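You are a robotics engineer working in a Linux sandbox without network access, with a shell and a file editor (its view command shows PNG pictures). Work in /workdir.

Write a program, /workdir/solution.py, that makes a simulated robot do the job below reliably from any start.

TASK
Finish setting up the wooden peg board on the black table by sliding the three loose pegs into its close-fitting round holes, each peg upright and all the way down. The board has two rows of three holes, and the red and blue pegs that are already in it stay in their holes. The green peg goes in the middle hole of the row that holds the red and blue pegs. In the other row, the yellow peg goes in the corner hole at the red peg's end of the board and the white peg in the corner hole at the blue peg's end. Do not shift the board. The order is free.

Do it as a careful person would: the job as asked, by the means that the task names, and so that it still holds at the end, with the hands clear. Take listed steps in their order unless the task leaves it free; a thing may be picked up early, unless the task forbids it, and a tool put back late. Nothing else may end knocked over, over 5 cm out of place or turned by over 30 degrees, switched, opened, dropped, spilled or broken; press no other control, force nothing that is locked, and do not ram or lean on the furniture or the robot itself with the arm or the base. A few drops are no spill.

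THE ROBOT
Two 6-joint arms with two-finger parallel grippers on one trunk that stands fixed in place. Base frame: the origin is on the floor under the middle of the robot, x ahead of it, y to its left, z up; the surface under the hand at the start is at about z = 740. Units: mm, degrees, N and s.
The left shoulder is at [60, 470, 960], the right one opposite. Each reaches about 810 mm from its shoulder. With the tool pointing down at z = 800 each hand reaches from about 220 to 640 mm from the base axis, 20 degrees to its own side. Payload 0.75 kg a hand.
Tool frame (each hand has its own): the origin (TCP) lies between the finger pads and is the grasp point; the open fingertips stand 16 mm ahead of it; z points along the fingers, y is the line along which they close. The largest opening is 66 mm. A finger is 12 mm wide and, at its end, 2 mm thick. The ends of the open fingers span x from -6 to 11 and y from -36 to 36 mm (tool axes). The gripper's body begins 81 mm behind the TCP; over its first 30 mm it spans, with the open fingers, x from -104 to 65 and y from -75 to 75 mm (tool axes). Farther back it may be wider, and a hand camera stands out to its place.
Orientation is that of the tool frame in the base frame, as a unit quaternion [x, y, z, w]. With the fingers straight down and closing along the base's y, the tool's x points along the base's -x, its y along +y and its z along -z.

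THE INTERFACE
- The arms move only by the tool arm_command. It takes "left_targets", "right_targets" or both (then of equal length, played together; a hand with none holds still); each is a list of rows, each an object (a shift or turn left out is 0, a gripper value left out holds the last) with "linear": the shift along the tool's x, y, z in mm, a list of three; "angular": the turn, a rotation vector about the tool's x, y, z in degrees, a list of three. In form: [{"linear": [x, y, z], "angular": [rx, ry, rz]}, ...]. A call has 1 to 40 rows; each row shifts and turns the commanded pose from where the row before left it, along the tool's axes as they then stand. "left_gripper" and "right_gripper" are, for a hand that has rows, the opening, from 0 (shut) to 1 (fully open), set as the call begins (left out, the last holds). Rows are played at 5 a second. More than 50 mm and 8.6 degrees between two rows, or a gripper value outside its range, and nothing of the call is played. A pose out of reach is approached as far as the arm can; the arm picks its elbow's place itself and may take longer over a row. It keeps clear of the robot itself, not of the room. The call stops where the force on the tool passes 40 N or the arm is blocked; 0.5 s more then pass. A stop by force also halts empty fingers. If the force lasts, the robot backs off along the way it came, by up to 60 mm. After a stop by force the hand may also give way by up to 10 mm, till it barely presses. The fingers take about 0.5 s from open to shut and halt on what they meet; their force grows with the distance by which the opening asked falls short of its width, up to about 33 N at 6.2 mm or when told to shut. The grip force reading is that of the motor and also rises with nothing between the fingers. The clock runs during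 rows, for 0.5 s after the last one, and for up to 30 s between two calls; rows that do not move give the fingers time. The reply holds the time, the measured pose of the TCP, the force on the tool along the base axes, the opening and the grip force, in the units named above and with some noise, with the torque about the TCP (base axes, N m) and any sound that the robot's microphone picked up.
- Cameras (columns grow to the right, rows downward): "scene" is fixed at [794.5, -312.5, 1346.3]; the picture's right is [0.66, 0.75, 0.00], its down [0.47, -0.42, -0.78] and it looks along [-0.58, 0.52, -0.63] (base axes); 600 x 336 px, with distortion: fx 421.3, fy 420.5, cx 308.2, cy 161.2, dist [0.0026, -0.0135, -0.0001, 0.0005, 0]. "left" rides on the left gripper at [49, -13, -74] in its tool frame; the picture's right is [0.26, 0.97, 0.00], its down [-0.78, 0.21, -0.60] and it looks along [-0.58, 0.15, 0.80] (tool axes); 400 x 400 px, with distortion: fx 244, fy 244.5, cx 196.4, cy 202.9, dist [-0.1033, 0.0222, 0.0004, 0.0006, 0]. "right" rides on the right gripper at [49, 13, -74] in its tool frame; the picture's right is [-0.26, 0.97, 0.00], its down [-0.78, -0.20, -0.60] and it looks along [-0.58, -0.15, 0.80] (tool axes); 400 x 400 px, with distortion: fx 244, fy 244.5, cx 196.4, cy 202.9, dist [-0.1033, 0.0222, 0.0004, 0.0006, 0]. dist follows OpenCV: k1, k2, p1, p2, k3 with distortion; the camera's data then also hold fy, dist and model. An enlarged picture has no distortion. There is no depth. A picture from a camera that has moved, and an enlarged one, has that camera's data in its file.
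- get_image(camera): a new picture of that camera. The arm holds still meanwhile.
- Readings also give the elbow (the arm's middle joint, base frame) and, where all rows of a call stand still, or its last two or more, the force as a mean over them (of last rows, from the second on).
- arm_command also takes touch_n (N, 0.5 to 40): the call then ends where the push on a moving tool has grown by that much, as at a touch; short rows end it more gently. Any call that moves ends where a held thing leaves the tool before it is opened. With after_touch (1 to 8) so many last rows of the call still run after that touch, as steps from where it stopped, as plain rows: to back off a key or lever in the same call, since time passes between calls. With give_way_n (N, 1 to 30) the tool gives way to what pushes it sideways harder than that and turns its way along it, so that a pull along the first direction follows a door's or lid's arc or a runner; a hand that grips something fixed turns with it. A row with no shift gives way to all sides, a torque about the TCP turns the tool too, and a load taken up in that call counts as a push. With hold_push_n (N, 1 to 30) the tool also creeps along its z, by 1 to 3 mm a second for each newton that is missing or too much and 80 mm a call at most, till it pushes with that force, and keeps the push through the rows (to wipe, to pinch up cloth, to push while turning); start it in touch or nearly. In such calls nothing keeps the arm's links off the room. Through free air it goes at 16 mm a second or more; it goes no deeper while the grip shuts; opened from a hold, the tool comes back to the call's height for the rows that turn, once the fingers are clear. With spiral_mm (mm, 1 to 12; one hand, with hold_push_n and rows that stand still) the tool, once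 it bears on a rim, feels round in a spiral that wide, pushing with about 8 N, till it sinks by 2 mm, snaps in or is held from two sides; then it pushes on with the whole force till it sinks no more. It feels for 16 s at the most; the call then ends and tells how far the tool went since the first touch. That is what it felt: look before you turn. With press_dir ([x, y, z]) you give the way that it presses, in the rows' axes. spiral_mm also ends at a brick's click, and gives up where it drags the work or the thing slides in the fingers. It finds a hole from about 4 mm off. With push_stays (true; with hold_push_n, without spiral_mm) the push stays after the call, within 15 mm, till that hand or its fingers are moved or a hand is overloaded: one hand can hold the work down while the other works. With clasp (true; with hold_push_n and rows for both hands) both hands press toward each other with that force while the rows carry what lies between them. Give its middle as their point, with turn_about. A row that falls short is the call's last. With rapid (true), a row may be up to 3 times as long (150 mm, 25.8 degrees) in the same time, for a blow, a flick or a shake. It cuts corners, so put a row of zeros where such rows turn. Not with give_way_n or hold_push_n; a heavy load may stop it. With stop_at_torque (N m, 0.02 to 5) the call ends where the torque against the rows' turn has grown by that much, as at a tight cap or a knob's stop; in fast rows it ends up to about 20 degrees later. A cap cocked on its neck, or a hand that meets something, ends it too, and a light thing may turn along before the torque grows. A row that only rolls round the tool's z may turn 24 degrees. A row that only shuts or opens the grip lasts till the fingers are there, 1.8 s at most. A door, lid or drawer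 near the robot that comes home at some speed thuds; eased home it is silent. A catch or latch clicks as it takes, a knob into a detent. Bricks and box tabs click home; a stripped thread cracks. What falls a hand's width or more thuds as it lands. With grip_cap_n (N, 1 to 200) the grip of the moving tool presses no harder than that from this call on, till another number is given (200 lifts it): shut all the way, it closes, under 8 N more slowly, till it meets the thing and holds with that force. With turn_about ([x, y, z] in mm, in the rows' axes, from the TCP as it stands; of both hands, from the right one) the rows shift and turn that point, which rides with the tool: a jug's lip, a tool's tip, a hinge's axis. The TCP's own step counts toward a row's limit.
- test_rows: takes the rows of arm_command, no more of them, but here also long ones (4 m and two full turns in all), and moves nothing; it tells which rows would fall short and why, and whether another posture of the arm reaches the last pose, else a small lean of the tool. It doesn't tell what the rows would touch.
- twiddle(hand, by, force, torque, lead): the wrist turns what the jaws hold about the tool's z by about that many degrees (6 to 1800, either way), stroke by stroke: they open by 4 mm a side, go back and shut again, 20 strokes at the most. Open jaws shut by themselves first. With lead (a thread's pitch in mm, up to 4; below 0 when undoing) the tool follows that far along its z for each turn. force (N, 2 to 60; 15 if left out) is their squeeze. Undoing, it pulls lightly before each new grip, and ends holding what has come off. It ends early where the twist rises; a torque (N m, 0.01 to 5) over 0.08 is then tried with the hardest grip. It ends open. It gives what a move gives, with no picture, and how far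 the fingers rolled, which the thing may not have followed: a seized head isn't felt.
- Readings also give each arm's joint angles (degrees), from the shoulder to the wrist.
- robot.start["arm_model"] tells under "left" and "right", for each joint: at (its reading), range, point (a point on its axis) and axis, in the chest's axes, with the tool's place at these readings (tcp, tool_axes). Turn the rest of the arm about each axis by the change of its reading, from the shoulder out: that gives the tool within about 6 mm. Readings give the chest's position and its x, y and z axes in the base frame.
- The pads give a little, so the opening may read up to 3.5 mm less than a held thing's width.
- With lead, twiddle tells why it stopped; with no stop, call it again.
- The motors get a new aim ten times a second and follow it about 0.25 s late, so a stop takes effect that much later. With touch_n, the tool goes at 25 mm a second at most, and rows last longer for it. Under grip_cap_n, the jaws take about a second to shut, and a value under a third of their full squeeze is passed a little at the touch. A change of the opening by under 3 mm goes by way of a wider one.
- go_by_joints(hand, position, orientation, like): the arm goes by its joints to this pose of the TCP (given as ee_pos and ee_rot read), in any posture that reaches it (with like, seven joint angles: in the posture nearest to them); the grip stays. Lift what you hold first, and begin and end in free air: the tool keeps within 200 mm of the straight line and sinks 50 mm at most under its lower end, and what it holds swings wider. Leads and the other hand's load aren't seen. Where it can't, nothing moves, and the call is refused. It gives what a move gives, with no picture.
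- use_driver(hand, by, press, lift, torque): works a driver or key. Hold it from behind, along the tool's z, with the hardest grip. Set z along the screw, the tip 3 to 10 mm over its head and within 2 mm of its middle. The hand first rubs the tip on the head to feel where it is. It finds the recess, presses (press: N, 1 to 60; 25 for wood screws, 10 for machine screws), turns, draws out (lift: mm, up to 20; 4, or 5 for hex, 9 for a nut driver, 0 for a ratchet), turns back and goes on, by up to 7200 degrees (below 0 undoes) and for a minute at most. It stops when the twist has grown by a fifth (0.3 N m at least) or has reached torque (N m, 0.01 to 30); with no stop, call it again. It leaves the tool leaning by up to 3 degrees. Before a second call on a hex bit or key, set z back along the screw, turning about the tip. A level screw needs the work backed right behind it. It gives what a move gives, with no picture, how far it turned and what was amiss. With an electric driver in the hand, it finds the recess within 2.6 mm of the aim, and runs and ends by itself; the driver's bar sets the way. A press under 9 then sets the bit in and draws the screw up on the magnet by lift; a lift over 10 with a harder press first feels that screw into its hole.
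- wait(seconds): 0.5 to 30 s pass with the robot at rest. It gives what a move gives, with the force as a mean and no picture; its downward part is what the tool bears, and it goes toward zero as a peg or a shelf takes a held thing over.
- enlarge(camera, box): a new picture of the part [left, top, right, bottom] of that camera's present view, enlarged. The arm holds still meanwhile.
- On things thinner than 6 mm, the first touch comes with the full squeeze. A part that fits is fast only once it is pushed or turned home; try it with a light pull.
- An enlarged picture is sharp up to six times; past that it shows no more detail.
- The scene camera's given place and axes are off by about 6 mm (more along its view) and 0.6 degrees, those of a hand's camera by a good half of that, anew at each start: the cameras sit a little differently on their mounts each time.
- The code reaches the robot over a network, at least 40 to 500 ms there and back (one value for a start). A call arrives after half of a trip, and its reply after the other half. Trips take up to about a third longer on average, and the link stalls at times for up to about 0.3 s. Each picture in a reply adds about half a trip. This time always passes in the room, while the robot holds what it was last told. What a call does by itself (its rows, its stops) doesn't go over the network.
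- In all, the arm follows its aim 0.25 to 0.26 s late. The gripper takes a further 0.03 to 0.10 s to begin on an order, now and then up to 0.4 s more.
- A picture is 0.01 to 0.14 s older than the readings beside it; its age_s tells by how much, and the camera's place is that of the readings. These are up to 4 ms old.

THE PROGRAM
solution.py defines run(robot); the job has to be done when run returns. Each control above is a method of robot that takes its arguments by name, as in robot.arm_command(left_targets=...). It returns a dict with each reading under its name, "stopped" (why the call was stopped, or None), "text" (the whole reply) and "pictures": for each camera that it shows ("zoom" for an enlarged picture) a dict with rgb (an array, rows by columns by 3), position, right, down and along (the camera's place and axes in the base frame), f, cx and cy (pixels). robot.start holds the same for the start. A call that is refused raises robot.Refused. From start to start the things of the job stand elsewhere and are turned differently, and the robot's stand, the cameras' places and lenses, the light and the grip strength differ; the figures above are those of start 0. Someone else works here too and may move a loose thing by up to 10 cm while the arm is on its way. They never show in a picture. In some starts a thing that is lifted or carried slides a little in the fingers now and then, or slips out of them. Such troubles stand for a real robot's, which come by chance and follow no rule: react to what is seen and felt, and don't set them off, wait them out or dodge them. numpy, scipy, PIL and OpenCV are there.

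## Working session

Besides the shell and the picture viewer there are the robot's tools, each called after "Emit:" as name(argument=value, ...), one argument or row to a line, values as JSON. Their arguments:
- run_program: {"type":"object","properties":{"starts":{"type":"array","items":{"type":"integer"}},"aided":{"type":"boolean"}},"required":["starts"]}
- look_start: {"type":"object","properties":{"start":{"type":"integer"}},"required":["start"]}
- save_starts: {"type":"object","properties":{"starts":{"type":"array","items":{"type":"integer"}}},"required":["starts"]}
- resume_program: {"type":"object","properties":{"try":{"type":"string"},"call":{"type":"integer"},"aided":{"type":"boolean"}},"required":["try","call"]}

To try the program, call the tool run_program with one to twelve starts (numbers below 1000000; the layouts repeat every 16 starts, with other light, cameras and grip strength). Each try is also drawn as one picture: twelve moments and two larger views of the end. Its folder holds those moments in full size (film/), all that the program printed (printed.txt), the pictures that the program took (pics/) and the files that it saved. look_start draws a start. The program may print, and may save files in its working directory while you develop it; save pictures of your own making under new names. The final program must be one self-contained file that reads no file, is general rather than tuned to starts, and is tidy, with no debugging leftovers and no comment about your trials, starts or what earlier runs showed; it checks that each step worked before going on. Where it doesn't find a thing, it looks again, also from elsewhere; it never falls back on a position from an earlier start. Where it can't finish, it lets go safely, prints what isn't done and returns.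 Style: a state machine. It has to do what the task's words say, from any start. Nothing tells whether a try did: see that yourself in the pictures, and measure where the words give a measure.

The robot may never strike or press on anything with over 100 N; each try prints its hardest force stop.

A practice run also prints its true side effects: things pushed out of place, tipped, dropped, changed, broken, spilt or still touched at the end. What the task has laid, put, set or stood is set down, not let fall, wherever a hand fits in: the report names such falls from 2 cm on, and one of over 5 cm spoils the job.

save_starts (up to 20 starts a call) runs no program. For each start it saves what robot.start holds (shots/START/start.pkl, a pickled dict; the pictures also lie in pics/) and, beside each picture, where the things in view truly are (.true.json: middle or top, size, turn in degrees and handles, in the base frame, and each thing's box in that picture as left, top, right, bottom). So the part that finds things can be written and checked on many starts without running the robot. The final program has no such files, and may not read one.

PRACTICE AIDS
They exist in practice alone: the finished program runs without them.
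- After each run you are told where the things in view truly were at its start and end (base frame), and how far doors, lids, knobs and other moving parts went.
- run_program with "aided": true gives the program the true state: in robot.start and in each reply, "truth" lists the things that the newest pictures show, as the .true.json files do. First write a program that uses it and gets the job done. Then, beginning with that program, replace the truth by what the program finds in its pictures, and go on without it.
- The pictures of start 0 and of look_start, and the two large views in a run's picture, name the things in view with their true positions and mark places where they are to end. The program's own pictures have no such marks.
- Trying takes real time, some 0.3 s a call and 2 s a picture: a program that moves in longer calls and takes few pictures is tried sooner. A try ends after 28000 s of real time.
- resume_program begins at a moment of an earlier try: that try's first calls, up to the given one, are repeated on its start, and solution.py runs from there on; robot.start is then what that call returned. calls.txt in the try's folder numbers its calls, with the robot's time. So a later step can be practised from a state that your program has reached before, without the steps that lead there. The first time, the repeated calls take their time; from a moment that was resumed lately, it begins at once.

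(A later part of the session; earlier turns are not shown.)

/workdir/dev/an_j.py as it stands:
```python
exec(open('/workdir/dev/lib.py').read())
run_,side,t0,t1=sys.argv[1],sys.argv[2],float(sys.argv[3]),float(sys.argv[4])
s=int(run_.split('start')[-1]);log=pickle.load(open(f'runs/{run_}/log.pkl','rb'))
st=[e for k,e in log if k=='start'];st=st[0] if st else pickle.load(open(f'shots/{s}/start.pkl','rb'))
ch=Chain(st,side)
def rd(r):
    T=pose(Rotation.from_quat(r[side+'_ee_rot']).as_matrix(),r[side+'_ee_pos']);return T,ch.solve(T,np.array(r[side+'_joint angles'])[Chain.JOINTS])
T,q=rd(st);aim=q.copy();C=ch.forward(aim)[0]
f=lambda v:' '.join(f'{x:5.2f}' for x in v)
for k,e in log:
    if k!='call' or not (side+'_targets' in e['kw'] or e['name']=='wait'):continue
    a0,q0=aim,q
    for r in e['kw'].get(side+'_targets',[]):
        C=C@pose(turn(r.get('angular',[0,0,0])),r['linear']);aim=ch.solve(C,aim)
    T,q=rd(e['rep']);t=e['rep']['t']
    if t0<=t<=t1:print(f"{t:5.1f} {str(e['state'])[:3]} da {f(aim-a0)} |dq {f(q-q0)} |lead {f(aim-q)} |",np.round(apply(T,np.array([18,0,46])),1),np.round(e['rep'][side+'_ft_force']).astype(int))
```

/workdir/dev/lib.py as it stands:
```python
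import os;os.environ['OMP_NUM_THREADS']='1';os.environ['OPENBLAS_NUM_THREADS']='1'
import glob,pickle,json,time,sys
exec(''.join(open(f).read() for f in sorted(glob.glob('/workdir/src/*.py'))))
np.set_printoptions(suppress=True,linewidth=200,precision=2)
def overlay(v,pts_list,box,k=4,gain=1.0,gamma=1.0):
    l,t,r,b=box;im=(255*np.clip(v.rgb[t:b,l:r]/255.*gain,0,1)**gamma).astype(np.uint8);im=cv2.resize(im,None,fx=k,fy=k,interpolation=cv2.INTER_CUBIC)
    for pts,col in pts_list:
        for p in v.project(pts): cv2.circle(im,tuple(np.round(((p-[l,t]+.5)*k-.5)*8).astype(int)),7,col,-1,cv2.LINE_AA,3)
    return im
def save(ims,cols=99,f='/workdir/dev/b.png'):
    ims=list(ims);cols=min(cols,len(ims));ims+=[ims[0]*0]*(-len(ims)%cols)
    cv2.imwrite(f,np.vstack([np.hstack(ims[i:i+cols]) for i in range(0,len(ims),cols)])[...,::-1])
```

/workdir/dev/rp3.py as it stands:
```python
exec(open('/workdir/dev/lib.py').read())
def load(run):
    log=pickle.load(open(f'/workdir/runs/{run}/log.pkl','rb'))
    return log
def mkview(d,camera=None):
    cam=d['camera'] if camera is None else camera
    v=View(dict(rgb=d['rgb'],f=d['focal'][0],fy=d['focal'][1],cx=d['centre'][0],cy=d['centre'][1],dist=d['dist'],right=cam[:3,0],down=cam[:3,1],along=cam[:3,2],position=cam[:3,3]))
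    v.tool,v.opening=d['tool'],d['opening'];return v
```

```bash
cd /workdir; python3 dev/an_j.py 009_start2 right 0 260 | cut -c1-10,50-200; grep -n "STOP\|REFUS" runs/009_start2/trace.txt | head
```

```text
 10.8 sur 01 |dq -50.77 -43.26 50.94  0.95 -9.02 -50.98 |lead  0.71  0.55 -0.28 -1.04  0.02  0.98 | [ 311.2 -450.1  956.6] [0 0 1]
 31.6 ins  |dq 61.29 59.86 -70.39 -1.18  1.89 -3.03 |lead -0.15 -0.99  0.18  0.07 -0.32  0.06 | [306.1  46.5 882.7] [ 1  3 -1]
 36.1 app |dq -0.01 -0.05  0.11 -0.10 -0.42  0.10 |lead -0.14 -0.95  0.07  0.16  0.10 -0.04 | [307.1  47.5 882.7] [ 9 19  4]
 39.6 app 25 |dq -19.37 -17.61 41.85  4.41 -41.28 -7.64 |lead  0.10  0.19 -0.31 -0.25 -0.38  0.35 | [440.6 -72.9 845.6] [-4 -5 -1]
 42.7 app |dq  1.26  9.75 -4.40 -0.67 -5.12  1.34 |lead  0.06 -0.42 -0.42 -0.01 -0.12  0.25 | [450.3 -48.9 785.6] [-3 -3 -3]
 45.7 app |dq  0.37  8.98 -7.06 -0.08 -1.92  0.24 |lead -0.08 -0.80  0.28 -0.00 -0.39  0.12 | [464.7 -28.9 739.6] [ 3  3 -2]
 48.2 gra |dq  0.10  0.01 -0.12 -0.65 -0.41  0.53 |lead -0.05 -0.29  0.03  0.46 -0.41 -0.57 | [466.6 -27.5 740.8] [-4 -3  1]
 49.9 gra |dq -0.01 -0.02  0.05  0.97 -0.18 -1.00 |lead -0.04 -0.28 -0.03 -0.51 -0.23  0.44 | [465.6 -25.8 741.1] [2 3 0]
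 53.0 lif |dq  0.08 -4.05 -0.15 -0.37  4.07  0.11 |lead -0.12 -0.70  0.14  0.12 -0.16 -0.26 | [464.3 -26.  777.6] [ 6  6 -1]
 57.0 car |dq  7.17  5.00 -9.16  5.13  5.22 -9.72 |lead -0.17 -1.02  0.19  0.04 -0.16  0.12 | [408.   46.4 774.7] [10 14 -1]
 60.7 car |dq  5.32  3.73 -7.27  2.08  3.98 -5.74 |lead -0.08 -0.87  0.08  0.41 -0.25 -0.12 | [361.4  94.  775.1] [-3 -5 -2]
 63.4 car |dq  0.89 -0.50 -0.26  0.83  0.64 -1.22 |lead  0.01 -0.25 -0.72  0.23  0.25  0.13 | [350.7 100.6 781.7] [ 0  2 -2]
 66.0 ali |dq -0.01  0.59  1.50  0.36 -2.17 -0.42 |lead  0.02 -0.36 -0.71  0.54  0.15 -0.30 | [350.1  98.6 768.9] [ -6 -12  -2]
 67.7 ali |dq  0.05  0.08 -1.27 -0.02  0.66 -0.10 |lead -0.03 -0.36  0.07  0.65 -0.29 -0.20 | [351.6 103.  775.2] [-2 -2  1]
 70.6 ali |dq -0.06 -0.04  0.14  0.73  0.01 -0.33 |lead  0.03 -0.32 -0.16  0.00  0.00  0.15 | [350.1 103.3 775.2] [-2 -3 -2]
 73.5 ali |dq -0.08 -0.03  0.05 -0.01  0.15 -0.22 |lead  0.00 -0.29 -0.21  0.17 -0.19 -0.03 | [350.5 102.3 774.9] [ -8 -14  -1]
 76.4 ali |dq -0.02  0.04 -0.36  0.17  0.05 -0.09 |lead  0.02 -0.33  0.25  0.07 -0.40  0.16 | [351.1 104.1 776.9] [3 4 2]
 79.3 ali |dq  0.04 -0.03 -0.33 -0.33  0.51  0.15 |lead -0.02 -0.30  0.18  0.45 -0.41 -0.19 | [351.2 103.9 778.3] [ -8 -15  -2]
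 81.0 ali |dq -0.05  0.06  0.26  0.39 -0.74 -0.12 |lead  0.03 -0.36  0.36  0.24 -0.46 -0.07 | [351.8 105.1 777.4] [-4 -8  0]
 83.9 ali |dq  0.05 -0.00 -0.17 -0.29  0.33  0.11 |lead -0.02 -0.35  0.20  0.29 -0.23 -0.07 | [351.7 104.7 777.9] [ -7 -11  -1]
 87.6 ali |dq -0.08 -0.00 -0.53 -0.00  0.97 -0.37 |lead  0.06 -0.35  0.53  0.13 -0.78  0.31 | [351.6 103.9 779.8] [ -9 -14   1]
 89.3 ali |dq  0.05  0.02  0.58 -0.01 -1.14  0.33 |lead  0.01 -0.37  0.46  0.52 -0.55 -0.32 | [352.2 104.7 777.6] [ -6 -10   0]
 92.2 ali |dq  0.04 -0.03 -0.17 -0.13  0.46  0.08 |lead -0.03 -0.24  0.38  0.54 -0.33 -0.30 | [351.6 104.2 778.3] [ -9 -17   0]
 93.9 ali |dq -0.02  0.07 -0.00  0.36 -0.62 -0.29 |lead -0.14 -0.31  0.82  0.77 -0.38 -0.44 | [352.4 106.4 778.6] [-1  1  3]
 95.6 ali |dq  0.03 -0.02  0.47  0.06  0.15  0.12 |lead -0.03 -0.29  0.49  0.26 -0.41 -0.24 | [350.2 103.9 775.6] [-4 -6  2]
 98.5 ali |dq  0.05  0.05 -0.53 -0.75  0.11  0.46 |lead -0.08 -0.34  0.92  0.71 -0.27 -0.59 | [352.7 105.1 778. ] [1 0 2]
101.4 ali |dq  0.00  0.07  0.29  0.21  0.49 -0.21 |lead -0.08 -0.41  0.13  0.38 -0.02  0.12 | [350.1 102.3 774.6] [ 7 11  0]
104.3 ali |dq  0.05  0.03 -0.10 -0.04  0.06  0.08 |lead -0.03 -0.34  0.52  0.34 -0.49 -0.07 | [349.8 102.7 774.8] [ -8 -15   0]
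108.1 ali |dq  0.14 -0.02  0.41 -0.28 -0.70  0.20 |lead -0.06 -0.32  0.11  0.56  0.17 -0.27 | [349.7 103.1 773.3] [ 0 -2  0]
111.0 ali |dq  0.17 -0.01  0.24 -0.44 -0.33  0.48 |lead -0.14 -0.30  0.17  0.73  0.08 -0.54 | [349.  103.1 772.2] [6 8 2]
113.9 ali |dq  0.08  0.05  0.03 -0.19  0.06  0.27 |lead -0.12 -0.35  0.34  0.42 -0.21 -0.51 | [348.3 102.8 771.3] [-1 -2  0]
115.6 ali |dq -0.60 -0.03  0.62  2.18 -0.58 -1.82 |lead -0.01 -0.78  0.30  0.34 -0.03 -0.31 | [349.  101.9 769.6] [2 3 0]
117.3 ali |dq  0.03 -0.14  0.29 -0.45 -0.05  0.19 |lead -0.04 -0.67  0.12  0.66  0.03 -0.28 | [349.3 100.4 769. ] [ 7 12 -1]
119.0 ali |dq -0.02  0.03 -0.70  0.14  0.85 -0.13 |lead -0.02 -0.32 -0.02  0.33 -0.02 -0.05 | [349.  101.3 771.9] [3 4 2]
121.9 ali |dq  0.16 -0.06  0.63 -0.28 -0.99  0.17 |lead -0.18 -0.26 -0.11  0.71  0.07 -0.33 | [348.9 101.7 770. ] [-2 -5  0]
123.6 ali |dq -1.22  0.05  0.38  4.33 -0.75 -0.46 |lead  0.16 -0.30  0.01 -0.01  0.33  0.12 | [351.4 103.1 770.7] [7 9 2]
126.4 ali |dq  1.77 -0.32  0.31 -7.32  0.20  4.15 |lead -0.05 -0.66 -0.01  0.24  0.01  0.00 | [349.7  98.8 768.1] [-4 -5 -1]
128.2 ali |dq -1.24  0.05  0.18  4.54 -0.65 -0.25 |lead  0.17 -0.33  0.10  0.27 -0.05  0.12 | [351.9 100.9 769.6] [ 6 10  1]
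129.8 ali |dq  1.45 -0.07 -0.18 -4.77  0.71  0.34 |lead -0.13 -0.65  0.02  0.56  0.02 -0.40 | [348.1  99.4 768.2] [-5 -7 -2]
131.8 ali |dq -1.04 -0.04  0.13  4.26 -0.91  0.05 |lead -0.04 -0.32  0.22  0.38  0.25 -0.16 | [349.7 103.4 771.2] [6 9 2]
133.5 ali |dq  0.92  0.01 -1.03 -4.01  1.86 -0.08 |lead -0.04 -0.34  0.10  0.11  0.07  0.04 | [349.  100.9 772.9] [-4 -7  0]
136.4 ali |dq  0.45  0.04  0.16 -1.60 -0.38  0.26 |lead -0.05 -0.38  0.09  0.50 -0.07 -0.32 | [348.9 101.  771.5] [4 6 0]
138.1 ali |dq -0.72 -0.04 -0.02  3.65 -0.39 -0.03 |lead -0.01 -0.24  0.30  0.23 -0.04 -0.19 | [347.8 104.7 774.1] [-10 -17   1]
141.0 ali |dq  0.57  0.02 -0.13 -2.34  0.28  0.56 |lead -0.10 -0.36  0.33  0.55 -0.19 -0.45 | [347.5 103.5 773.2] [5 9 1]
145.0 ali |dq  0.58  0.05 -0.17 -1.41  0.14  0.06 |lead -0.17 -0.31  0.41  0.59 -0.34 -0.31 | [345.4 104.5 773.1] [ -7 -11   1]
146.7 ali |dq -1.12  0.04  0.66  4.30 -0.86 -2.52 |lead  0.06 -0.81  0.44  0.13 -0.07  0.01 | [346.5 104.8 771.4] [-3 -7 -1]
148.4 ali |dq  0.01 -0.08 -0.29 -0.15  0.13  0.07 |lead  0.03 -0.67  0.74  0.38 -0.07 -0.27 | [347.4 105.9 773.9] [-2 -3  3]
151.3 ali |dq  0.50  0.05 -0.26 -1.79  0.13  0.33 |lead -0.07 -0.32  0.51  0.45  0.01 -0.30 | [347.1 106.4 774.1] [-1 -2  2]
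154.2 ali |dq  0.42  0.01 -0.23 -1.55  0.51  0.03 |lead  0.02 -0.34  0.54  0.27 -0.19 -0.22 | [346.3 105.5 774. ] [-2 -2  2]
155.9 ali |dq -0.97  0.04  0.11  2.97 -0.47  0.18 |lead  0.14 -0.83  1.08  0.41 -0.29 -0.21 | [349.1 106.2 774.8] [-2 -6  0]
158.8 ali |dq  0.67 -0.03  0.17 -1.36  0.12  0.38 |lead -0.19 -0.35  0.46  0.49  0.12 -0.29 | [345.  106.2 773.3] [2 3 2]
160.5 ali |dq -0.47  0.02  0.97  1.87 -0.67 -1.05 |lead -0.12 -0.75  0.21  0.29  0.28 -0.00 | [344.1 103.9 768.7] [-1  0 -1]
163.3 ins |dq  0.29  0.28 -0.10 -0.26 -0.85  0.53 |lead  0.08  0.13  0.58  0.64  0.21 -0.48 | [343.6 107.3 767.4] [6 8 6]
166.5 lif |dq  0.39 -1.13  0.12 -0.25  1.10  0.04 |lead -0.01 -1.09  0.37  0.23  0.28 -0.12 | [339.  108.  777.3] [-1 -3 -1]
169.9 car  |dq -2.93 -0.02 -1.52  9.43  2.99 -18.30 |lead  0.04 -0.30  0.85  0.26 -0.10 -0.04 | [347.3 107.7 789.2] [-2 -3  3]
172.7 ali |dq  0.08  1.65  0.92  0.33 -1.56 -0.84 |lead -0.07 -0.92  0.37  0.44  0.05 -0.42 | [345.1 104.  767.3] [6 9 0]
174.6 ali |dq -0.02 -0.10  0.03 -0.29  0.22  0.04 |lead  0.05 -0.99  0.43  0.50 -0.29 -0.24 | [345.4 102.9 767.7] [ 1  2 -2]
176.5 ali |dq  0.06 -0.10  0.18  0.06 -0.37  0.28 |lead  0.02 -0.92  0.45  0.31 -0.17 -0.42 | [345.3 103.7 768.2] [-6 -9 -2]
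178.4 ali |dq -0.20  0.01 -0.68  0.49  0.29 -0.85 |lead  0.06 -0.97  1.13  0.42 -0.33 -0.33 | [347.6 106.2 772.6] [ 7 12  0]
181.3 ali |dq  0.43  0.03  0.08 -1.19 -0.29 -0.27 |lead -0.05 -0.45  0.45  0.36  0.23 -0.21 | [346.7 106.5 771.1] [0 0 0]
183.1 ali |dq -0.32 -0.05 -0.11  1.06  0.72  0.11 |lead -0.09 -0.72  0.66  0.57 -0.06 -0.12 | [345.7 105.5 772.2] [ 1 -2  2]
186.0 ali |dq  0.43  0.06 -0.37 -2.03  0.24  0.46 |lead -0.06 -0.47  0.83  0.81 -0.48 -0.57 | [346.4 105.  771.9] [-11 -18   1]
188.9 ali |dq  0.50 -0.04 -0.21 -1.22 -0.70 -0.12 |lead -0.16 -0.43  0.84  0.52  0.15 -0.35 | [347.  108.5 773.8] [3 6 3]
191.8 ali |dq -1.63  0.07  1.25  6.57 -0.12 -5.30 |lead  0.06 -1.00  0.89  0.35 -0.36 -0.16 | [346.5 106.1 770.7] [4 7 1]
193.5 ali |dq  0.14 -0.13  0.82  0.31 -0.79 -0.40 |lead  0.05 -1.02  0.33 -0.03  0.17  0.33 | [344.6 105.7 768.2] [ 2  4 -1]
195.6 ali |dq  0.05  0.11 -0.49 -0.21  0.36  0.23 |lead -0.09 -1.21  0.88  0.51 -0.28 -0.30 | [344.7 106.7 769.5] [ 0 -1 -3]
197.5 ali |dq -0.03 -0.14  0.34  0.24 -0.34 -0.04 |lead -0.12 -1.06  0.34  0.17  0.35 -0.17 | [344.8 106.6 769.6] [ 9 13 -2]
199.4 ali |dq  0.09 -0.06  0.33 -0.00 -0.07 -0.39 |lead -0.14 -1.10  0.31  0.28  0.17  0.02 | [343.4 105.7 768.2] [ 8 14 -1]
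201.3 ali |dq  0.02 -0.07 -0.95 -0.92  0.85  1.26 |lead -0.15 -0.92  1.01  0.95 -0.50 -0.84 | [345.2 106.9 773.2] [ -9 -14  -1]
204.2 ali |dq  0.42 -0.03 -0.54 -1.74 -0.25  0.09 |lead -0.07 -0.55  1.10  0.54 -0.26 -0.39 | [347.2 109.3 775.8] [-4 -5  2]
207.1 ali |dq  0.36  0.14 -0.80 -2.07  0.57  0.29 |lead -0.03 -0.68  1.20  0.60 -0.21 -0.47 | [348.7 109.4 776.9] [6 8 2]
209.8 ali |dq -0.20  0.00  0.08  0.61  1.17  0.74 |lead -0.07 -0.59  0.52  0.36 -0.21 -0.45 | [345.4 105.9 775.2] [ -8 -14   2]
211.5 ali |dq -0.43 -0.09 -0.24  0.92 -0.07 -1.36 |lead -0.23 -0.49  0.76  0.82 -0.05 -0.68 | [349.1 107.  778.7] [-4 -7  3]
213.2 ali |dq -1.40  1.60 -1.37  4.16  1.75 -3.76 |lead -0.08 -1.60  1.73  0.43 -1.02 -0.46 | [350.8 105.6 771.6] [-10 -12  -2]
216.1 ali |dq -0.17 -0.04  0.43  0.54 -0.30 -1.04 |lead -0.18 -0.92  0.78  0.21  0.03 -0.14 | [351.3 104.7 770.2] [ 7 11  0]
217.7 ali |dq  0.45 -0.73  1.67 -1.49 -1.52  1.35 |lead -0.29 -1.38  0.73  0.61  0.15 -0.39 | [350.6 101.8 767.8] [ 2  3 -3]
219.4 ali |dq -0.21  0.02 -0.25  0.23  0.74 -0.06 |lead -0.22 -1.34  0.88  0.70 -0.45 -0.50 | [350.6 100.4 768.5] [ -7 -10  -3]
221.2 ali |dq  0.05 -0.15  0.32  0.37 -0.95  0.10 |lead -0.17 -1.43  0.93  0.16  0.15 -0.23 | [351.5 102.7 769.7] [ 8 14  0]
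222.9 ali |dq  0.04 -0.11 -0.54 -0.88  1.02  0.89 |lead -0.21 -0.95  0.47  0.41  0.36 -0.50 | [351.4 101.5 772.2] [-1  0  0]
226.8 ali |dq -0.39  0.09  0.13  1.40 -0.44 -0.94 |lead -0.02 -1.04  0.93  0.10 -0.23  0.25 | [353.4 102.5 772.5] [ 1  2 -1]
229.7 ali |dq -0.23 -0.02  0.26  1.21 -0.09 -0.42 |lead -0.09 -1.01  0.97  0.19 -0.20 -0.22 | [352.7 102.7 772.5] [-5 -8  0]
231.4 ali |dq  0.75 -0.05 -0.99 -3.23  0.50  1.52 |lead -0.25 -0.97  1.19  0.45 -0.13 -0.45 | [353.4 103.9 775.3] [6 9 0]
234.3 ali |dq -0.35  0.00  0.01  0.54  0.44 -0.32 |lead  0.01 -0.98  1.06  0.43 -0.41 -0.31 | [354.4 101.9 775.1] [2 4 0]
237.2 ali |dq -0.25 -0.06  0.30  1.32 -0.15 -0.26 |lead -0.13 -0.92  0.85  0.43 -0.06 -0.45 | [353.7 102.3 775.4] [-6 -8 -1]
240.1 ali |dq -0.24  0.04 -0.23  0.96 -0.00 -0.44 |lead -0.09 -0.96  1.18  0.49 -0.15 -0.22 | [354.8 104.  777.6] [2 2 0]
241.8 ali |dq  0.70  0.04 -0.04 -2.64 -0.46  1.06 |lead -0.11 -1.00  1.20  0.50 -0.06 -0.64 | [354.8 103.7 775.1] [ 6 10  1]
244.8 ali |dq -0.30 -0.04 -0.15  0.84  0.51 -0.57 |lead -0.10 -0.96  1.27  0.67 -0.28 -0.31 | [355.  103.3 776.7] [ -6 -10   1]
248.6 ali |dq -0.41  0.01  0.09  1.52  0.48 -0.78 |lead  0.01 -0.97  0.98  0.17 -0.33 -0.02 | [354.1 102.5 777.1] [ -7 -11   0]
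251.5 ali |dq -0.26  0.03  0.34  1.27 -0.25 -0.37 |lead -0.14 -1.00  0.73  0.26  0.09 -0.36 | [353.6 102.7 776.3] [-4 -3 -1]
253.2 ali |dq  0.61 -0.04  0.13 -2.01 -0.66  0.29 |lead -0.11 -0.86  1.01  0.36 -0.08 -0.57 | [353.6 103.  774.5] [2 3 0]
256.1 ali |dq -0.07  0.05  0.08 -0.32  0.32  0.93 |lead -0.17 -0.90  0.83  0.70 -0.20 -0.71 | [353.4 100.7 772.7] [-10 -14  -1]
259.0 ali |dq -0.23  0.03 -0.31  0.90  0.15  0.33 |lead -0.04 -0.94  1.34  0.60 -0.67 -0.34 | [354.  102.3 775.1] [-10 -16   0]
```

```bash
cd /workdir; grep -v "~ \|fit_peg" runs/009_start2/trace.txt | cut -c1-170 | awk -F'[][]' '$2>380' | head -90
```

```text
[386] inspect green right tcp [356.9  96.3 874.7] w 30.7 grip [22.8 -0.6 43.6] 34.3
[389]     fit_board v417 [329.2 101.  763.1] n[-1. -1.] yaw -3.4 ag 1.00
[389]     find_board v421 [329.  97. 766.]
[389] choose green right tcp [306.4  54.1 934.9] w 30.7 grip [22.8 -0.6 43.6] 34.3
[389]     loose {'white': ([292.0, -61.0, 770.0], 'up'), 'yellow': ([348.0, 230.0, 770.0], 'up')} ['green']
[389] inspect white left tcp [ 328.   452.5 1002.4] w 65.9 grip [ 9.1 -0.  48.4] 10.0
[403]     fit_board v428 [328.7  89.8 766. ] n[-0.   0.1] yaw -1.8 ag 1.00
[403]     find_board v432 [325.9  98.2 766. ]
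[403] choose white left tcp [311.  117.3 934.9] w 65.9 grip [ 9.1 -0.  48.4] 10.0
[403]     loose {'white': ([297.0, -72.0, 770.0], 'up'), 'yellow': ([351.0, 223.0, 770.0], 'up')} ['green']
[403] inspect white right tcp [ 323.5 -445.3  990.4] w 30.7 grip [ 9.1 -0.  48.4] 10.0
[417]     fit_board v439 [326.9  98.4 765.6] n[-0.4 -1.4] yaw -3.4 ag 1.00
[417]     find_board v443 [328.8  90.1 766. ]
[417] choose white right tcp [310.6  55.3 932.7] w 30.7 grip [ 9.1 -0.  48.4] 10.0
[417]     loose {'white': ([292.0, -65.0, 770.0], 'up'), 'yellow': ([348.0, 227.0, 770.0], 'up')} ['green']
[417] approach white right tcp [310.6  55.3 932.7] w 30.7 grip [ 9.1 -0.  48.4] 10.0
[432] grasp white right tcp [288.2 -59.  792. ] w 41.7 grip [ 9.1 -0.  48.4] 10.0
[438] lift white right tcp [290.6 -54.  793.3] w 17.9 grip [10.4 -0.3 47.9] 11.7
[441]     fit_board v468 [317.1  78.  777. ] n[0. 0.] yaw 0.6 ag 0.00
[441] decide white right tcp [290.2 -55.3 832.4] w 17.9 grip [11.5 -0.7 47.1] 13.7
[441] carry white right tcp [290.2 -55.3 832.4] w 17.9 grip [11.5 -0.7 47.1] 13.7
[445]     fit_board v474 [331.1  91.5 761. ] n[0. 0.] yaw -5.4 ag 0.00
[448]     fit_board v480 [332.1  93.  758. ] n[0. 0.] yaw -3.4 ag 0.00
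[448] align white right tcp [297.6  45.3 825. ] w 17.9 grip [11.3 -0.7 47.6] 13.8
[471]     fit_board v500 [325.6  94.5 766. ] n[0. 0.] yaw -3.4 ag 0.00
[471]     fit_board v500 [330.6  94.5 761. ] n[0. 0.] yaw -5.4 ag 0.00
[471] lift white right tcp [301.1  46.4 823.4] w 17.9 grip [11.2 -0.6 47.6] 13.8
[474]     fit_board v507 [325.6  94.5 766. ] n[0. 0.] yaw -3.4 ag 0.00
[474]     fit_board v507 [327.1  97.  763. ] n[0. 0.] yaw -3.4 ag 0.00
[474] decide white right tcp [303.3  46.1 829.1] w 17.9 grip [11.3 -0.5 47.7] 13.9
[474] carry white right tcp [303.3  46.1 829.1] w 17.9 grip [11.3 -0.5 47.7] 13.9
[474] align white right tcp [303.3  46.1 829.1] w 17.9 grip [11.3 -0.5 47.7] 13.9
[496]     fit_board v528 [332.1  94.  758. ] n[0. 0.] yaw -3.4 ag 0.00
[496] lift white right tcp [299.6  48.6 819.8] w 17.9 grip [12.4 -0.5 47.7] 16.2
[500]     fit_board v534 [326.4  94.4 765.8] n[0.1 0.1] yaw -3.3 ag 0.05
[500]     fit_board v534 [331.1  94.5 763. ] n[0. 0.] yaw -5.4 ag 0.00
[500] decide white right tcp [299.9  47.9 828.5] w 17.9 grip [12.4 -0.6 48. ] 16.6
[500] carry white right tcp [299.9  47.9 828.5] w 17.9 grip [12.4 -0.6 48. ] 16.6
[503]     fit_board v541 [328.7  93.4 767.6] n[-0.1  0.1] yaw -3.2 ag 0.05
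[503]     fit_board v541 [331.1  96.  763. ] n[0. 0.] yaw -3.4 ag 0.00
[503] align white right tcp [300.4  44.6 828.4] w 17.9 grip [12.4 -0.6 48.5] 17.4
[525]     fit_board v562 [327.   92.5 765.5] n[-0. -0.] yaw -3.3 ag 0.12
[525]     fit_board v562 [325.9  90.5 766.8] n[-3.6  0.6] yaw -2.6 ag 0.25
[525] lift white right tcp [299.5  45.4 824.6] w 17.9 grip [12.1 -0.7 48.8] 17.3
[528]     fit_board v569 [328.9  93.7 767.6] n[-0.1  0.1] yaw -3.2 ag 0.05
[528]     fit_board v569 [327.9  93.1 765.7] n[-1.8  0.9] yaw -2.7 ag 0.10
[528] decide white right tcp [300.9  44.4 828.5] w 17.9 grip [12.4 -0.5 48.6] 17.6
[528] carry white right tcp [300.9  44.4 828.5] w 17.9 grip [12.4 -0.5 48.6] 17.6
[528] align white right tcp [300.9  44.4 828.5] w 17.9 grip [12.4 -0.5 48.6] 17.6
[548]     fit_board v590 [328.7  98.5 768.1] n[0.2 0.1] yaw -3.4 ag 0.47
[548] insert white right tcp [299.6  49.  825.1] w 17.9 grip [12.4 -0.7 48.7] 17.9
[548]     foot-mouth [-0.6  0.1  8.8] tilt [-0.  -0.5]
[552]     fit_board v596 [324.9  90.9 763. ] n[0.  0.1] yaw -1.3 ag 0.00
[554]     fit_board v602 [326.4  91.9 763. ] n[0.  0.1] yaw -1.3 ag 0.00
[554] release white right tcp [302.6  50.5 797.4] w 18.0 grip [14.2 -0.5 47.7] 21.3
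[554]     foot-mouth [  1.1  -0.4 -18.5] tilt [2.2 2.7]
[559] inspect white right tcp [305.7  48.  871.2] w 31.5 grip [14.2 -0.5 47.7] 21.3
[562]     fit_board v611 [326.1  96.6 761.5] n[-1.4  0.8] yaw -2.8 ag 1.00
[562]     find_board v616 [326.5  95.1 766. ]
[562] choose white right tcp [307.5  47.6 933.4] w 31.5 grip [14.2 -0.5 47.7] 21.3
[562]     loose {'yellow': ([343.0, 231.0, 770.0], 'up'), 'white': ([289.0, 55.0, 796.0], 'up')} ['green']
[562] approach white right tcp [307.5  47.6 933.4] w 31.5 grip [12.6 -0.  47.6] 15.0
[582] grasp white right tcp [302.6  48.7 792.7] w 41.6 grip [12.6 -0.  47.6] 15.0
[601] lift white right tcp [305.7  55.4 802.8] w 17.8 grip [15.6 -0.3 45.9] 15.3
[603]     fit_board v666 [331.7  96.8 766. ] n[0.1 0.2] yaw -2.7 ag 0.00
[603] decide white right tcp [307.4  53.3 824.4] w 17.8 grip [18.6  0.4 45. ] 18.8
[603] put_back white right tcp [307.4  53.3 824.4] w 17.8 grip [18.6  0.4 45. ] 18.8
[612] set_down white right tcp [306.1  54.2 873.1] w 17.8 grip [18.6  0.4 45. ] 18.8
[624] release white right tcp [309.4  55.2 802.8] w 17.6 grip [18.6  0.4 45. ] 18.8
[624]     foot-mouth [ 10.5  -1.7 -11.7] tilt [3.2 2.8]
[629] inspect white right tcp [312.5  52.8 876.4] w 31.5 grip [18.6  0.4 45. ] 18.8
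[631]     fit_board v691 [325.  96. 768.] n[1.5 0.8] yaw -0.9 ag 0.76
[631]     find_board v696 [325.8  96.9 766. ]
[631] choose white right tcp [302.7  48.5 931.5] w 31.5 grip [18.6  0.4 45. ] 18.8
[631]     loose {'yellow': ([348.0, 234.0, 770.0], 'up')} ['green', 'white']
[631] inspect yellow left tcp [ 328.2  452.8 1002.4] w 65.9 grip [12.6 -0.  47.6] 15.0
[649]     fit_board v703 [335.1  83.7 750.9] n[-4.2  0.9] yaw 1.7 ag 1.00
[649]     find_board v708 [330.1 100.4 766. ]
[649] choose yellow left tcp [315.3 120.8 950.9] w 65.9 grip [12.6 -0.  47.6] 15.0
[649]     loose {'yellow': ([340.0, 220.0, 770.0], 'up'), 'green': ([339.0, 91.0, 796.0], 'up'), 'white': ([290.0, 41.0, 796.0], 'up')} []
[649] inspect green right tcp [ 320.7 -445.4  986.8] w 31.5 grip [22.5 -0.  43.5] 30.0
[668]     fit_board v716 [330.2  98.1 767.6] n[1.3 1.1] yaw -0.8 ag 0.71
[668]     find_board v721 [321.6  85.7 766. ]
[668] choose green right tcp [305.7  52.3 936.3] w 31.5 grip [22.5 -0.  43.5] 30.0
[668]     loose {'yellow': ([354.0, 241.0, 770.0], 'up')} ['green', 'white']
[668] inspect yellow left tcp [ 328.4  450.3 1002.4] w 65.9 grip [12.6 -0.  47.6] 15.0
[686]     fit_board v728 [327.5  77.6 740.7] n[-5.2 -1.3] yaw 4.8 ag 0.86
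[686]     find_board v733 [336.2 108.2 766. ]
[686] choose yellow left tcp [322.5 125.1 959.8] w 65.9 grip [12.6 -0.  47.6] 15.0
[686]     loose {'yellow': ([329.0, 206.0, 770.0], 'up'), 'green': ([328.0, 77.0, 796.0], 'up'), 'white': ([279.0, 27.0, 796.0], 'up')} []
```

```bash
cd /workdir; awk -F'[][]' '$2>330' runs/009_start3/trace.txt | cut -c1-170 | grep -v "~ trim" | head -75
```

```text
[333]       ~ travel want [-4.2 -1.7 -6.3] err [6.1 2.  5. ] [-0.9  0.5 -0.8] lead [0.09, -0.42, 0.48, 0.35, 0.24, 0.12] F3
[335]       ~ travel want [-6.1 -2.  -5. ] err [3.7 1.2 3.7] [-0.5  0.2 -0.3] lead [0.17, -0.32, 0.52, 0.43, -0.19, -0.13] F9
[337]       ~ travel want [-3.7 -1.2 -3.7] err [2.  1.5 1.6] [-0.3  0.4 -1.2] lead [0.24, -0.32, 0.29, 0.13, 0.07, 0.49] F14
[340]     fit_peg v371 green [306.3  68.  775.1] d[ 0.1 -0.  -0. ] ax[-0.7 -0.2] ag 0.87
[340]     fit_board v371 [283.8  68.8 766.3] n[-0.  -0.1] yaw -6.6 ag 1.00
[351]       ~ travel want [-1.2  0.3 -3.8] err [1.7 0.5 1.3] [-0.2  0.4 -0.2] lead [0.11, -0.32, 0.22, 0.49, -0.04, -0.19] F12
[362]     fit_peg v391 green [306.4  68.3 777.6] d[-0. -0.  0.] ax[-1.6  0.5] ag 0.83
[362]     fit_board v391 [283.8  69.  766.1] n[-0.1 -0.2] yaw -6.5 ag 1.00
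[364]       ~ travel want [-2.  -1.4 -4.2] err [3.8 0.3 2.7] [-0.6  0.9 -0.4] lead [0.05, -0.32, 0.53, 0.45, 0.14, 0.12] F9
[374]       ~ travel want [-0.6 -1.2 -1.8] err [2.4 0.7 2.3] [-0.2  0.3 -0.4] lead [0.09, -0.32, 0.58, 0.42, -0.09, 0.03] F15
[383]     fit_peg v411 green [306.3  66.5 777.3] d[-0.  -0.1  0. ] ax[-1.5  1. ] ag 0.90
[383]     fit_board v411 [283.7  68.9 766.2] n[-0.  -0.1] yaw -6.4 ag 1.00
[383] insert green right tcp [305.2  63.8 822.4] w 17.6 grip [13.5 -0.4 43.5] 22.1
[383]     foot-mouth [-0.4  0.6 10.9] tilt [-1.5  1.1]
[386]       ~ slide want [  0.    0.  -17.9] err [6.4 3.9 5.7]  lead [-0.06, -0.3, 1.0, -0.07, -0.07, -0.08] F6
[386]     fit_peg v417 green [304.3  66.9 767.2] d[-1.2 -6.9  2.3] ax[ 0.4 10.3] ag 0.87
[386]     fit_board v417 [283.4  68.9 766.1] n[ 0. -0.] yaw -6.5 ag 1.00
[386] lift green right tcp [304.4  70.7 810. ] w 17.7 grip [19.2  0.1 38.8] 32.2
[389]       ~ slide want [ 0.   0.  17.1] err [-0.3  1.3 -7.5]  lead [0.14, -1.15, 0.0, 0.19, 0.43, 0.32] F4
[389]     fit_peg v423 green [303.1  66.8 776.5] d[ 0.  -0.   0.1] ax[-0.2 10.1] ag 0.90
[389]     fit_board v423 [283.2  68.7 765.9] n[-0.  -0.1] yaw -6.5 ag 1.00
[389] decide green right tcp [302.8  70.9 819.7] w 17.7 grip [19.1  0.1 38.7] 31.9
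[389] carry green right tcp [302.8  70.9 819.7] w 17.7 grip [19.1  0.1 38.7] 31.9
[392]       ~ travel want [-0.  -3.5  7.3] err [ 0.4 -0.1 -5.6] [ 0.2  0.  -0.6] lead [0.18, -1.18, 0.33, -0.13, -0.0, 0.81] F2
[392]     fit_peg v429 green [306.5  65.7 778.5] d[ 0.   0.  -0.1] ax[-0.   0.5] ag 0.92
[392]     fit_board v429 [285.   69.5 767. ] n[ 0.5 -0. ] yaw -6.8 ag 1.00
[392] align green right tcp [306.5  62.2 820.5] w 17.7 grip [19.2  0.1 38.9] 32.2
[395]       ~ travel want [ 1.  -1.2 -4.4] err [-1.   2.5 -6.1] [ 0.4  0.  -0.7] lead [0.1, -1.08, 0.3, 0.03, -0.15, 0.55] F14
[396]       ~ travel want [ 1.  -2.5  6.1] err [-0.   1.6 -5. ] [ 0.3 -0.5 -0. ] lead [0.12, -0.95, 0.2, -0.25, 0.16, 0.38] F5
[398]       ~ travel want [ 0.  -1.6  5. ] err [ 1.9  0.8 -3.3] [ 0.   0.5 -0.2] lead [0.14, -1.17, 0.43, 0.38, 0.18, 0.07] F3
[402]       ~ travel want [-1.3 -1.6  3.5] err [ 0.7  1.9 -4. ] [-0.1  0.  -0.6] lead [0.14, -1.05, 0.16, -0.71, 0.11, 1.1] F5
[404]       ~ travel want [-0.7 -1.9  4. ] err [ 0.1  1.3 -3.1] [ 0.3 -0.2 -0.5] lead [0.11, -1.1, 0.3, -0.22, -0.07, 0.58] F4
[410]     fit_peg v449 green [308.3  67.9 770.7] d[ 0.  -0.1  0.1] ax[-1.8  0.5] ag 0.82
[410]     fit_board v449 [285.3  69.6 766. ] n[ 0.1 -0.2] yaw -6.8 ag 1.00
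[415]       ~ travel want [-1.7  0.7  2.5] err [ 1.7 -0.1  0.8] [-0.7  0.  -1. ] lead [0.25, -0.62, 0.11, -0.66, 0.41, 1.53] F7
[418]     fit_peg v459 green [309.   66.4 773.1] d[ 0.1  0.1 -0.1] ax[-0.5  0. ] ag 0.78
[418]     fit_board v459 [285.8  69.9 766.5] n[-0.  -0.1] yaw -6.7 ag 1.00
[418] insert green right tcp [308.6  62.4 814.9] w 17.6 grip [19.2 -0.1 38.8] 32.5
[418]     foot-mouth [-0.3 -0.1  6.5] tilt [-0.5 -0.4]
[420]       ~ slide want [  0.    0.  -13.5] err [3.9 0.6 4.7]  lead [0.14, -0.4, 0.61, -0.7, 0.13, 1.07] F8
[420]     fit_peg v465 green [310.1  70.8 764.4] d[0.4 0.7 0.8] ax[-0.8 -3.4] ag 0.38
[420]     fit_board v465 [285.3  69.8 765.9] n[-0.  -0.5] yaw -6.2 ag 1.00
[420] lift green right tcp [309.9  66.  804.9] w 17.6 grip [19.2 -0.1 38.8] 32.5
[424]       ~ slide want [ 0.   0.  20.3] err [-0.7  1.4 -4.8]  lead [0.04, -1.09, 0.01, -0.34, 0.37, 0.67] F3
[424]     fit_peg v471 green [308.5  68.9 778.1] d[ 0.3 -1.5 -1.2] ax[-1.7  0.7] ag 0.55
[424]     fit_board v471 [284.8  69.9 766.6] n[-0.5 -1.4] yaw -5.1 ag 1.00
[424] decide green right tcp [308.   66.  814.4] w 17.6 grip [21.5 -0.4 39. ] 35.3
[424] put_back green right tcp [308.   66.  814.4] w 17.6 grip [21.5 -0.4 39. ] 35.3
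[428]       ~ travel want [ 0.   0.  65.6] err [-0.2  0.6 -4.5] [0.3 0.1 0.1] lead [0.14, -1.16, 0.11, -0.4, 0.18, 1.1] F7
[433]       ~ travel want [ -98.8 -182.4    4.5] err [ 0.9  0.6 -4.3] [-0.1 -0.3  0.4] lead [0.16, -1.02, -0.17, -0.62, 0.66, 0.61] F10
[433] set_down green right tcp [431.4 -98.9 875.7] w 17.6 grip [21.5 -0.4 39. ] 35.3
[437]       ~ travel want [ -5.1   0.2 -77.7] err [-2.   0.6 -8.5] [ 0.1 -0.7  0.4] lead [0.14, -1.77, 0.45, -0.66, 0.26, 0.65] F3
[439]       ~ travel want [ 2.  -0.6  8.5] err [-3.8 -1.2  0.3] [ 0.  -0.3  0.3] lead [0.01, -1.23, 0.7, -0.69, 0.29, 0.74] F2
[440]       ~ slide want [ 0.  0. -7.] err [-2.3 -3.8 -2.1]  lead [0.05, -1.63, 0.6, -0.77, 0.35, 0.9] F10
[442]       ~ slide want [ 0.  0. -7.] err [-1.8 -4.1 -1.9]  lead [0.05, -1.62, 0.8, -0.36, 0.21, 0.5] F4
[444]       ~ slide want [ 0.  0. -7.] err [-1.1 -2.8 -0.4]  lead [0.05, -1.52, 0.6, -0.86, 0.57, 0.8] F6
[446]       ~ slide want [ 0.  0. -7.] err [ 2.8 -0.8  6.1]  lead [-0.15, -0.81, 0.7, -1.24, 0.83, 0.9] F13
[446] release green right tcp [ 430.7 -116.3  772.2] w 17.6 grip [21.5 -0.4 39. ] 35.3
[446]     foot-mouth [ 119.6 -191.1  -31.9] tilt [5.1 8.7]
[451]       ~ travel want [  0.    0.  109.3] err [-3.9 -3.6  0.8] [-0.3  0.6 -0.1] lead [0.05, -0.68, -0.27, -0.68, 0.81, 0.68] F4
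[451] inspect green right tcp [ 430.9 -124.8  880.8] w 30.5 grip [21.5 -0.4 39. ] 35.3
[454]       ~ travel want [  4.7 232.9  58.8] err [-1.9 -7.  -3.2] [ 0.5  0.5 -0.1] lead [0.08, -0.85, -0.77, 0.09, 0.73, 0.43] F16
[454]     fit_board v496 [283.   45.6 772.5] n[ 7.8 -5.9] yaw 5.9 ag 0.20
[454] survey green right tcp [279.1  42.5 936.4] w 30.5 grip [21.5 -0.4 39. ] 35.3
[460]       ~ travel want [-433.9 -240.9   63.6] err [ -5.4   2.2 -11.2] [-0.5 -0.   0. ] lead [0.88, -1.39, -0.94, -1.15, 1.31, 1.3] F5
[460]     find_board v501 [282.7  64.1 766. ]
[460] choose green right tcp [ 325.9 -455.3  988.8] w 30.5 grip [21.5 -0.4 39. ] 35.3
[460]     loose {'green': ([445.0, -96.0, 750.0], 'LYING'), 'white': ([283.0, -150.0, 770.0], 'up'), 'yellow': ([301.0, 195.0, 770.0], 'up')} []
[460] inspect white right tcp [ 325.9 -455.3  988.8] w 30.5 grip [ 9.1 -0.  48.4] 10.0
[470]       ~ travel want [-24.6 500.1 -49.2] err [ 1.9 -6.4 -5.6] [ 0.7  0.7 -0. ] lead [-0.13, -0.85, -1.35, 0.16, 1.05, 0.08] F5
[470]     find_board v506 None
[470] survey white right tcp [276.   36.4 934. ] w 30.5 grip [ 9.1 -0.  48.4] 10.0
[476]       ~ travel want [-427.3 -241.    66. ] err [ -4.5   3.5 -11.9] [-0.4 -0.3  0. ] lead [0.5, -1.5, -0.8, -1.09, 1.24, 1.03] F8
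[476]     find_board v511 [282.7  64.1 766. ]
[476] choose white right tcp [ 325.  -454.   988.1] w 30.5 grip [ 9.1 -0.  48.4] 10.0
```

```bash
cd /workdir; python3 - <<'E'
exec(open('/workdir/dev/rp3.py').read())
import collections
for r in ('009_start1','009_start2','009_start3'):
    log=load(r);c=collections.Counter();ex={}
    for k,e in log:
        if k=='call':
            for l in e['rep']['text'].split('\n'):
                key=l.split(':')[0][:60];c[key]+=1;ex.setdefault(key,[]).append((e['rep'].get('t'),l[:200]))
    for k,v in c.items():
        if v<max(c.values())*.5 or 'short' in k: print(r,v,ex[k][:4])
    print([k for k,v in c.items() if v>=max(c.values())*.5])
log=load('009_start3')
ims=[log[i][1]['rgb'] for i in (11,465,496,506)]
save(ims,4)
E
```

```text
009_start1 1 [(9.6, "right joints allow a turn about the tool's z of: [170.0, -170.0]")]
009_start1 49 [(None, 'taken'), (None, 'taken'), (None, 'taken'), (None, 'taken')]
009_start1 10 [(20.4, 'left_mean force: [5.8, -8.8, 0.02]'), (41.4, 'left_mean force: [2.77, -3.33, 1.58]'), (79.5, 'left_mean force: [2.57, -4.05, 0.19]'), (88.8, 'left_mean force: [-2.55, 2.33, -0.2]')]
009_start1 10 [(20.4, 'right_mean force: [6.16, -0.53, -1.96]'), (41.4, 'right_mean force: [4.04, 0.07, -0.9]'), (79.5, 'right_mean force: [1.68, 0.29, -0.84]'), (88.8, 'right_mean force: [1.55, 0.06, -0.21]')]
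['t', 'left_ee_pos', 'left_ee_rot', 'left_ft_force', 'left_ft_torque', 'left_grip_width', 'left_grasp_force', 'left_joint angles', 'left_elbow', 'right_ee_pos', 'right_ee_rot', 'right_ft_force', 'right_ft_torque', 'right_grip_width', 'right_grasp_force', 'right_joint angles', 'right_elbow', "left joints allow a turn about the tool's z of", 'chest position', 'chest axes']
009_start2 27 [(6.0, "left joints allow a turn about the tool's z of: [170.0, -170.0]"), (17.6, "left joints allow a turn about the tool's z of: [170.0, -170.0]"), (25.8, "left joints allow a turn about the tool's z of: [170.0, -170.0]"), (402.9, "left joints allow a turn about the tool's z of: [170.0, -170.0]")]
009_start2 89 [(None, 'taken'), (None, 'taken'), (None, 'taken'), (None, 'taken')]
009_start2 9 [(36.1, 'left_mean force: [-2.24, 0.6, 0.36]'), (49.9, 'left_mean force: [-1.24, 0.48, 0.37]'), (382.9, 'left_mean force: [-0.01, -0.03, 0.01]'), (422.0, 'left_mean force: [-4.9, 0.89, -1.14]')]
009_start2 9 [(36.1, 'right_mean force: [7.93, 17.35, 3.03]'), (49.9, 'right_mean force: [1.24, 1.77, 0.19]'), (382.9, 'right_mean force: [-1.55, -1.75, 1.17]'), (422.0, 'right_mean force: [0.58, 2.41, -0.29]')]
['t', 'left_ee_pos', 'left_ee_rot', 'left_ft_force', 'left_ft_torque', 'left_grip_width', 'left_grasp_force', 'left_joint angles', 'left_elbow', 'right_ee_pos', 'right_ee_rot', 'right_ft_force', 'right_ft_torque', 'right_grip_width', 'right_grasp_force', 'right_joint angles', 'right_elbow', 'chest position', 'chest axes', "right joints allow a turn about the tool's z of"]
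009_start3 1 [(6.4, "left joints allow a turn about the tool's z of: [170.0, -170.0]")]
009_start3 56 [(None, 'taken'), (None, 'taken'), (None, 'taken'), (None, 'taken')]
009_start3 3 [(22.5, 'left_mean force: [-2.92, -0.16, 0.77]'), (50.0, 'left_mean force: [-1.53, -0.2, 0.4]'), (447.4, 'left_mean force: [0.01, 0.14, -0.01]')]
009_start3 3 [(22.5, 'right_mean force: [7.91, 19.64, 2.55]'), (50.0, 'right_mean force: [3.78, 3.95, -0.3]'), (447.4, 'right_mean force: [4.87, 4.85, 0.24]')]
['t', 'left_ee_pos', 'left_ee_rot', 'left_ft_force', 'left_ft_torque', 'left_grip_width', 'left_grasp_force', 'left_joint angles', 'left_elbow', 'right_ee_pos', 'right_ee_rot', 'right_ft_force', 'right_ft_torque', 'right_grip_width', 'right_grasp_force', 'right_joint angles', 'right_elbow', 'chest position', 'chest axes', "right joints allow a turn about the tool's z of"]
```

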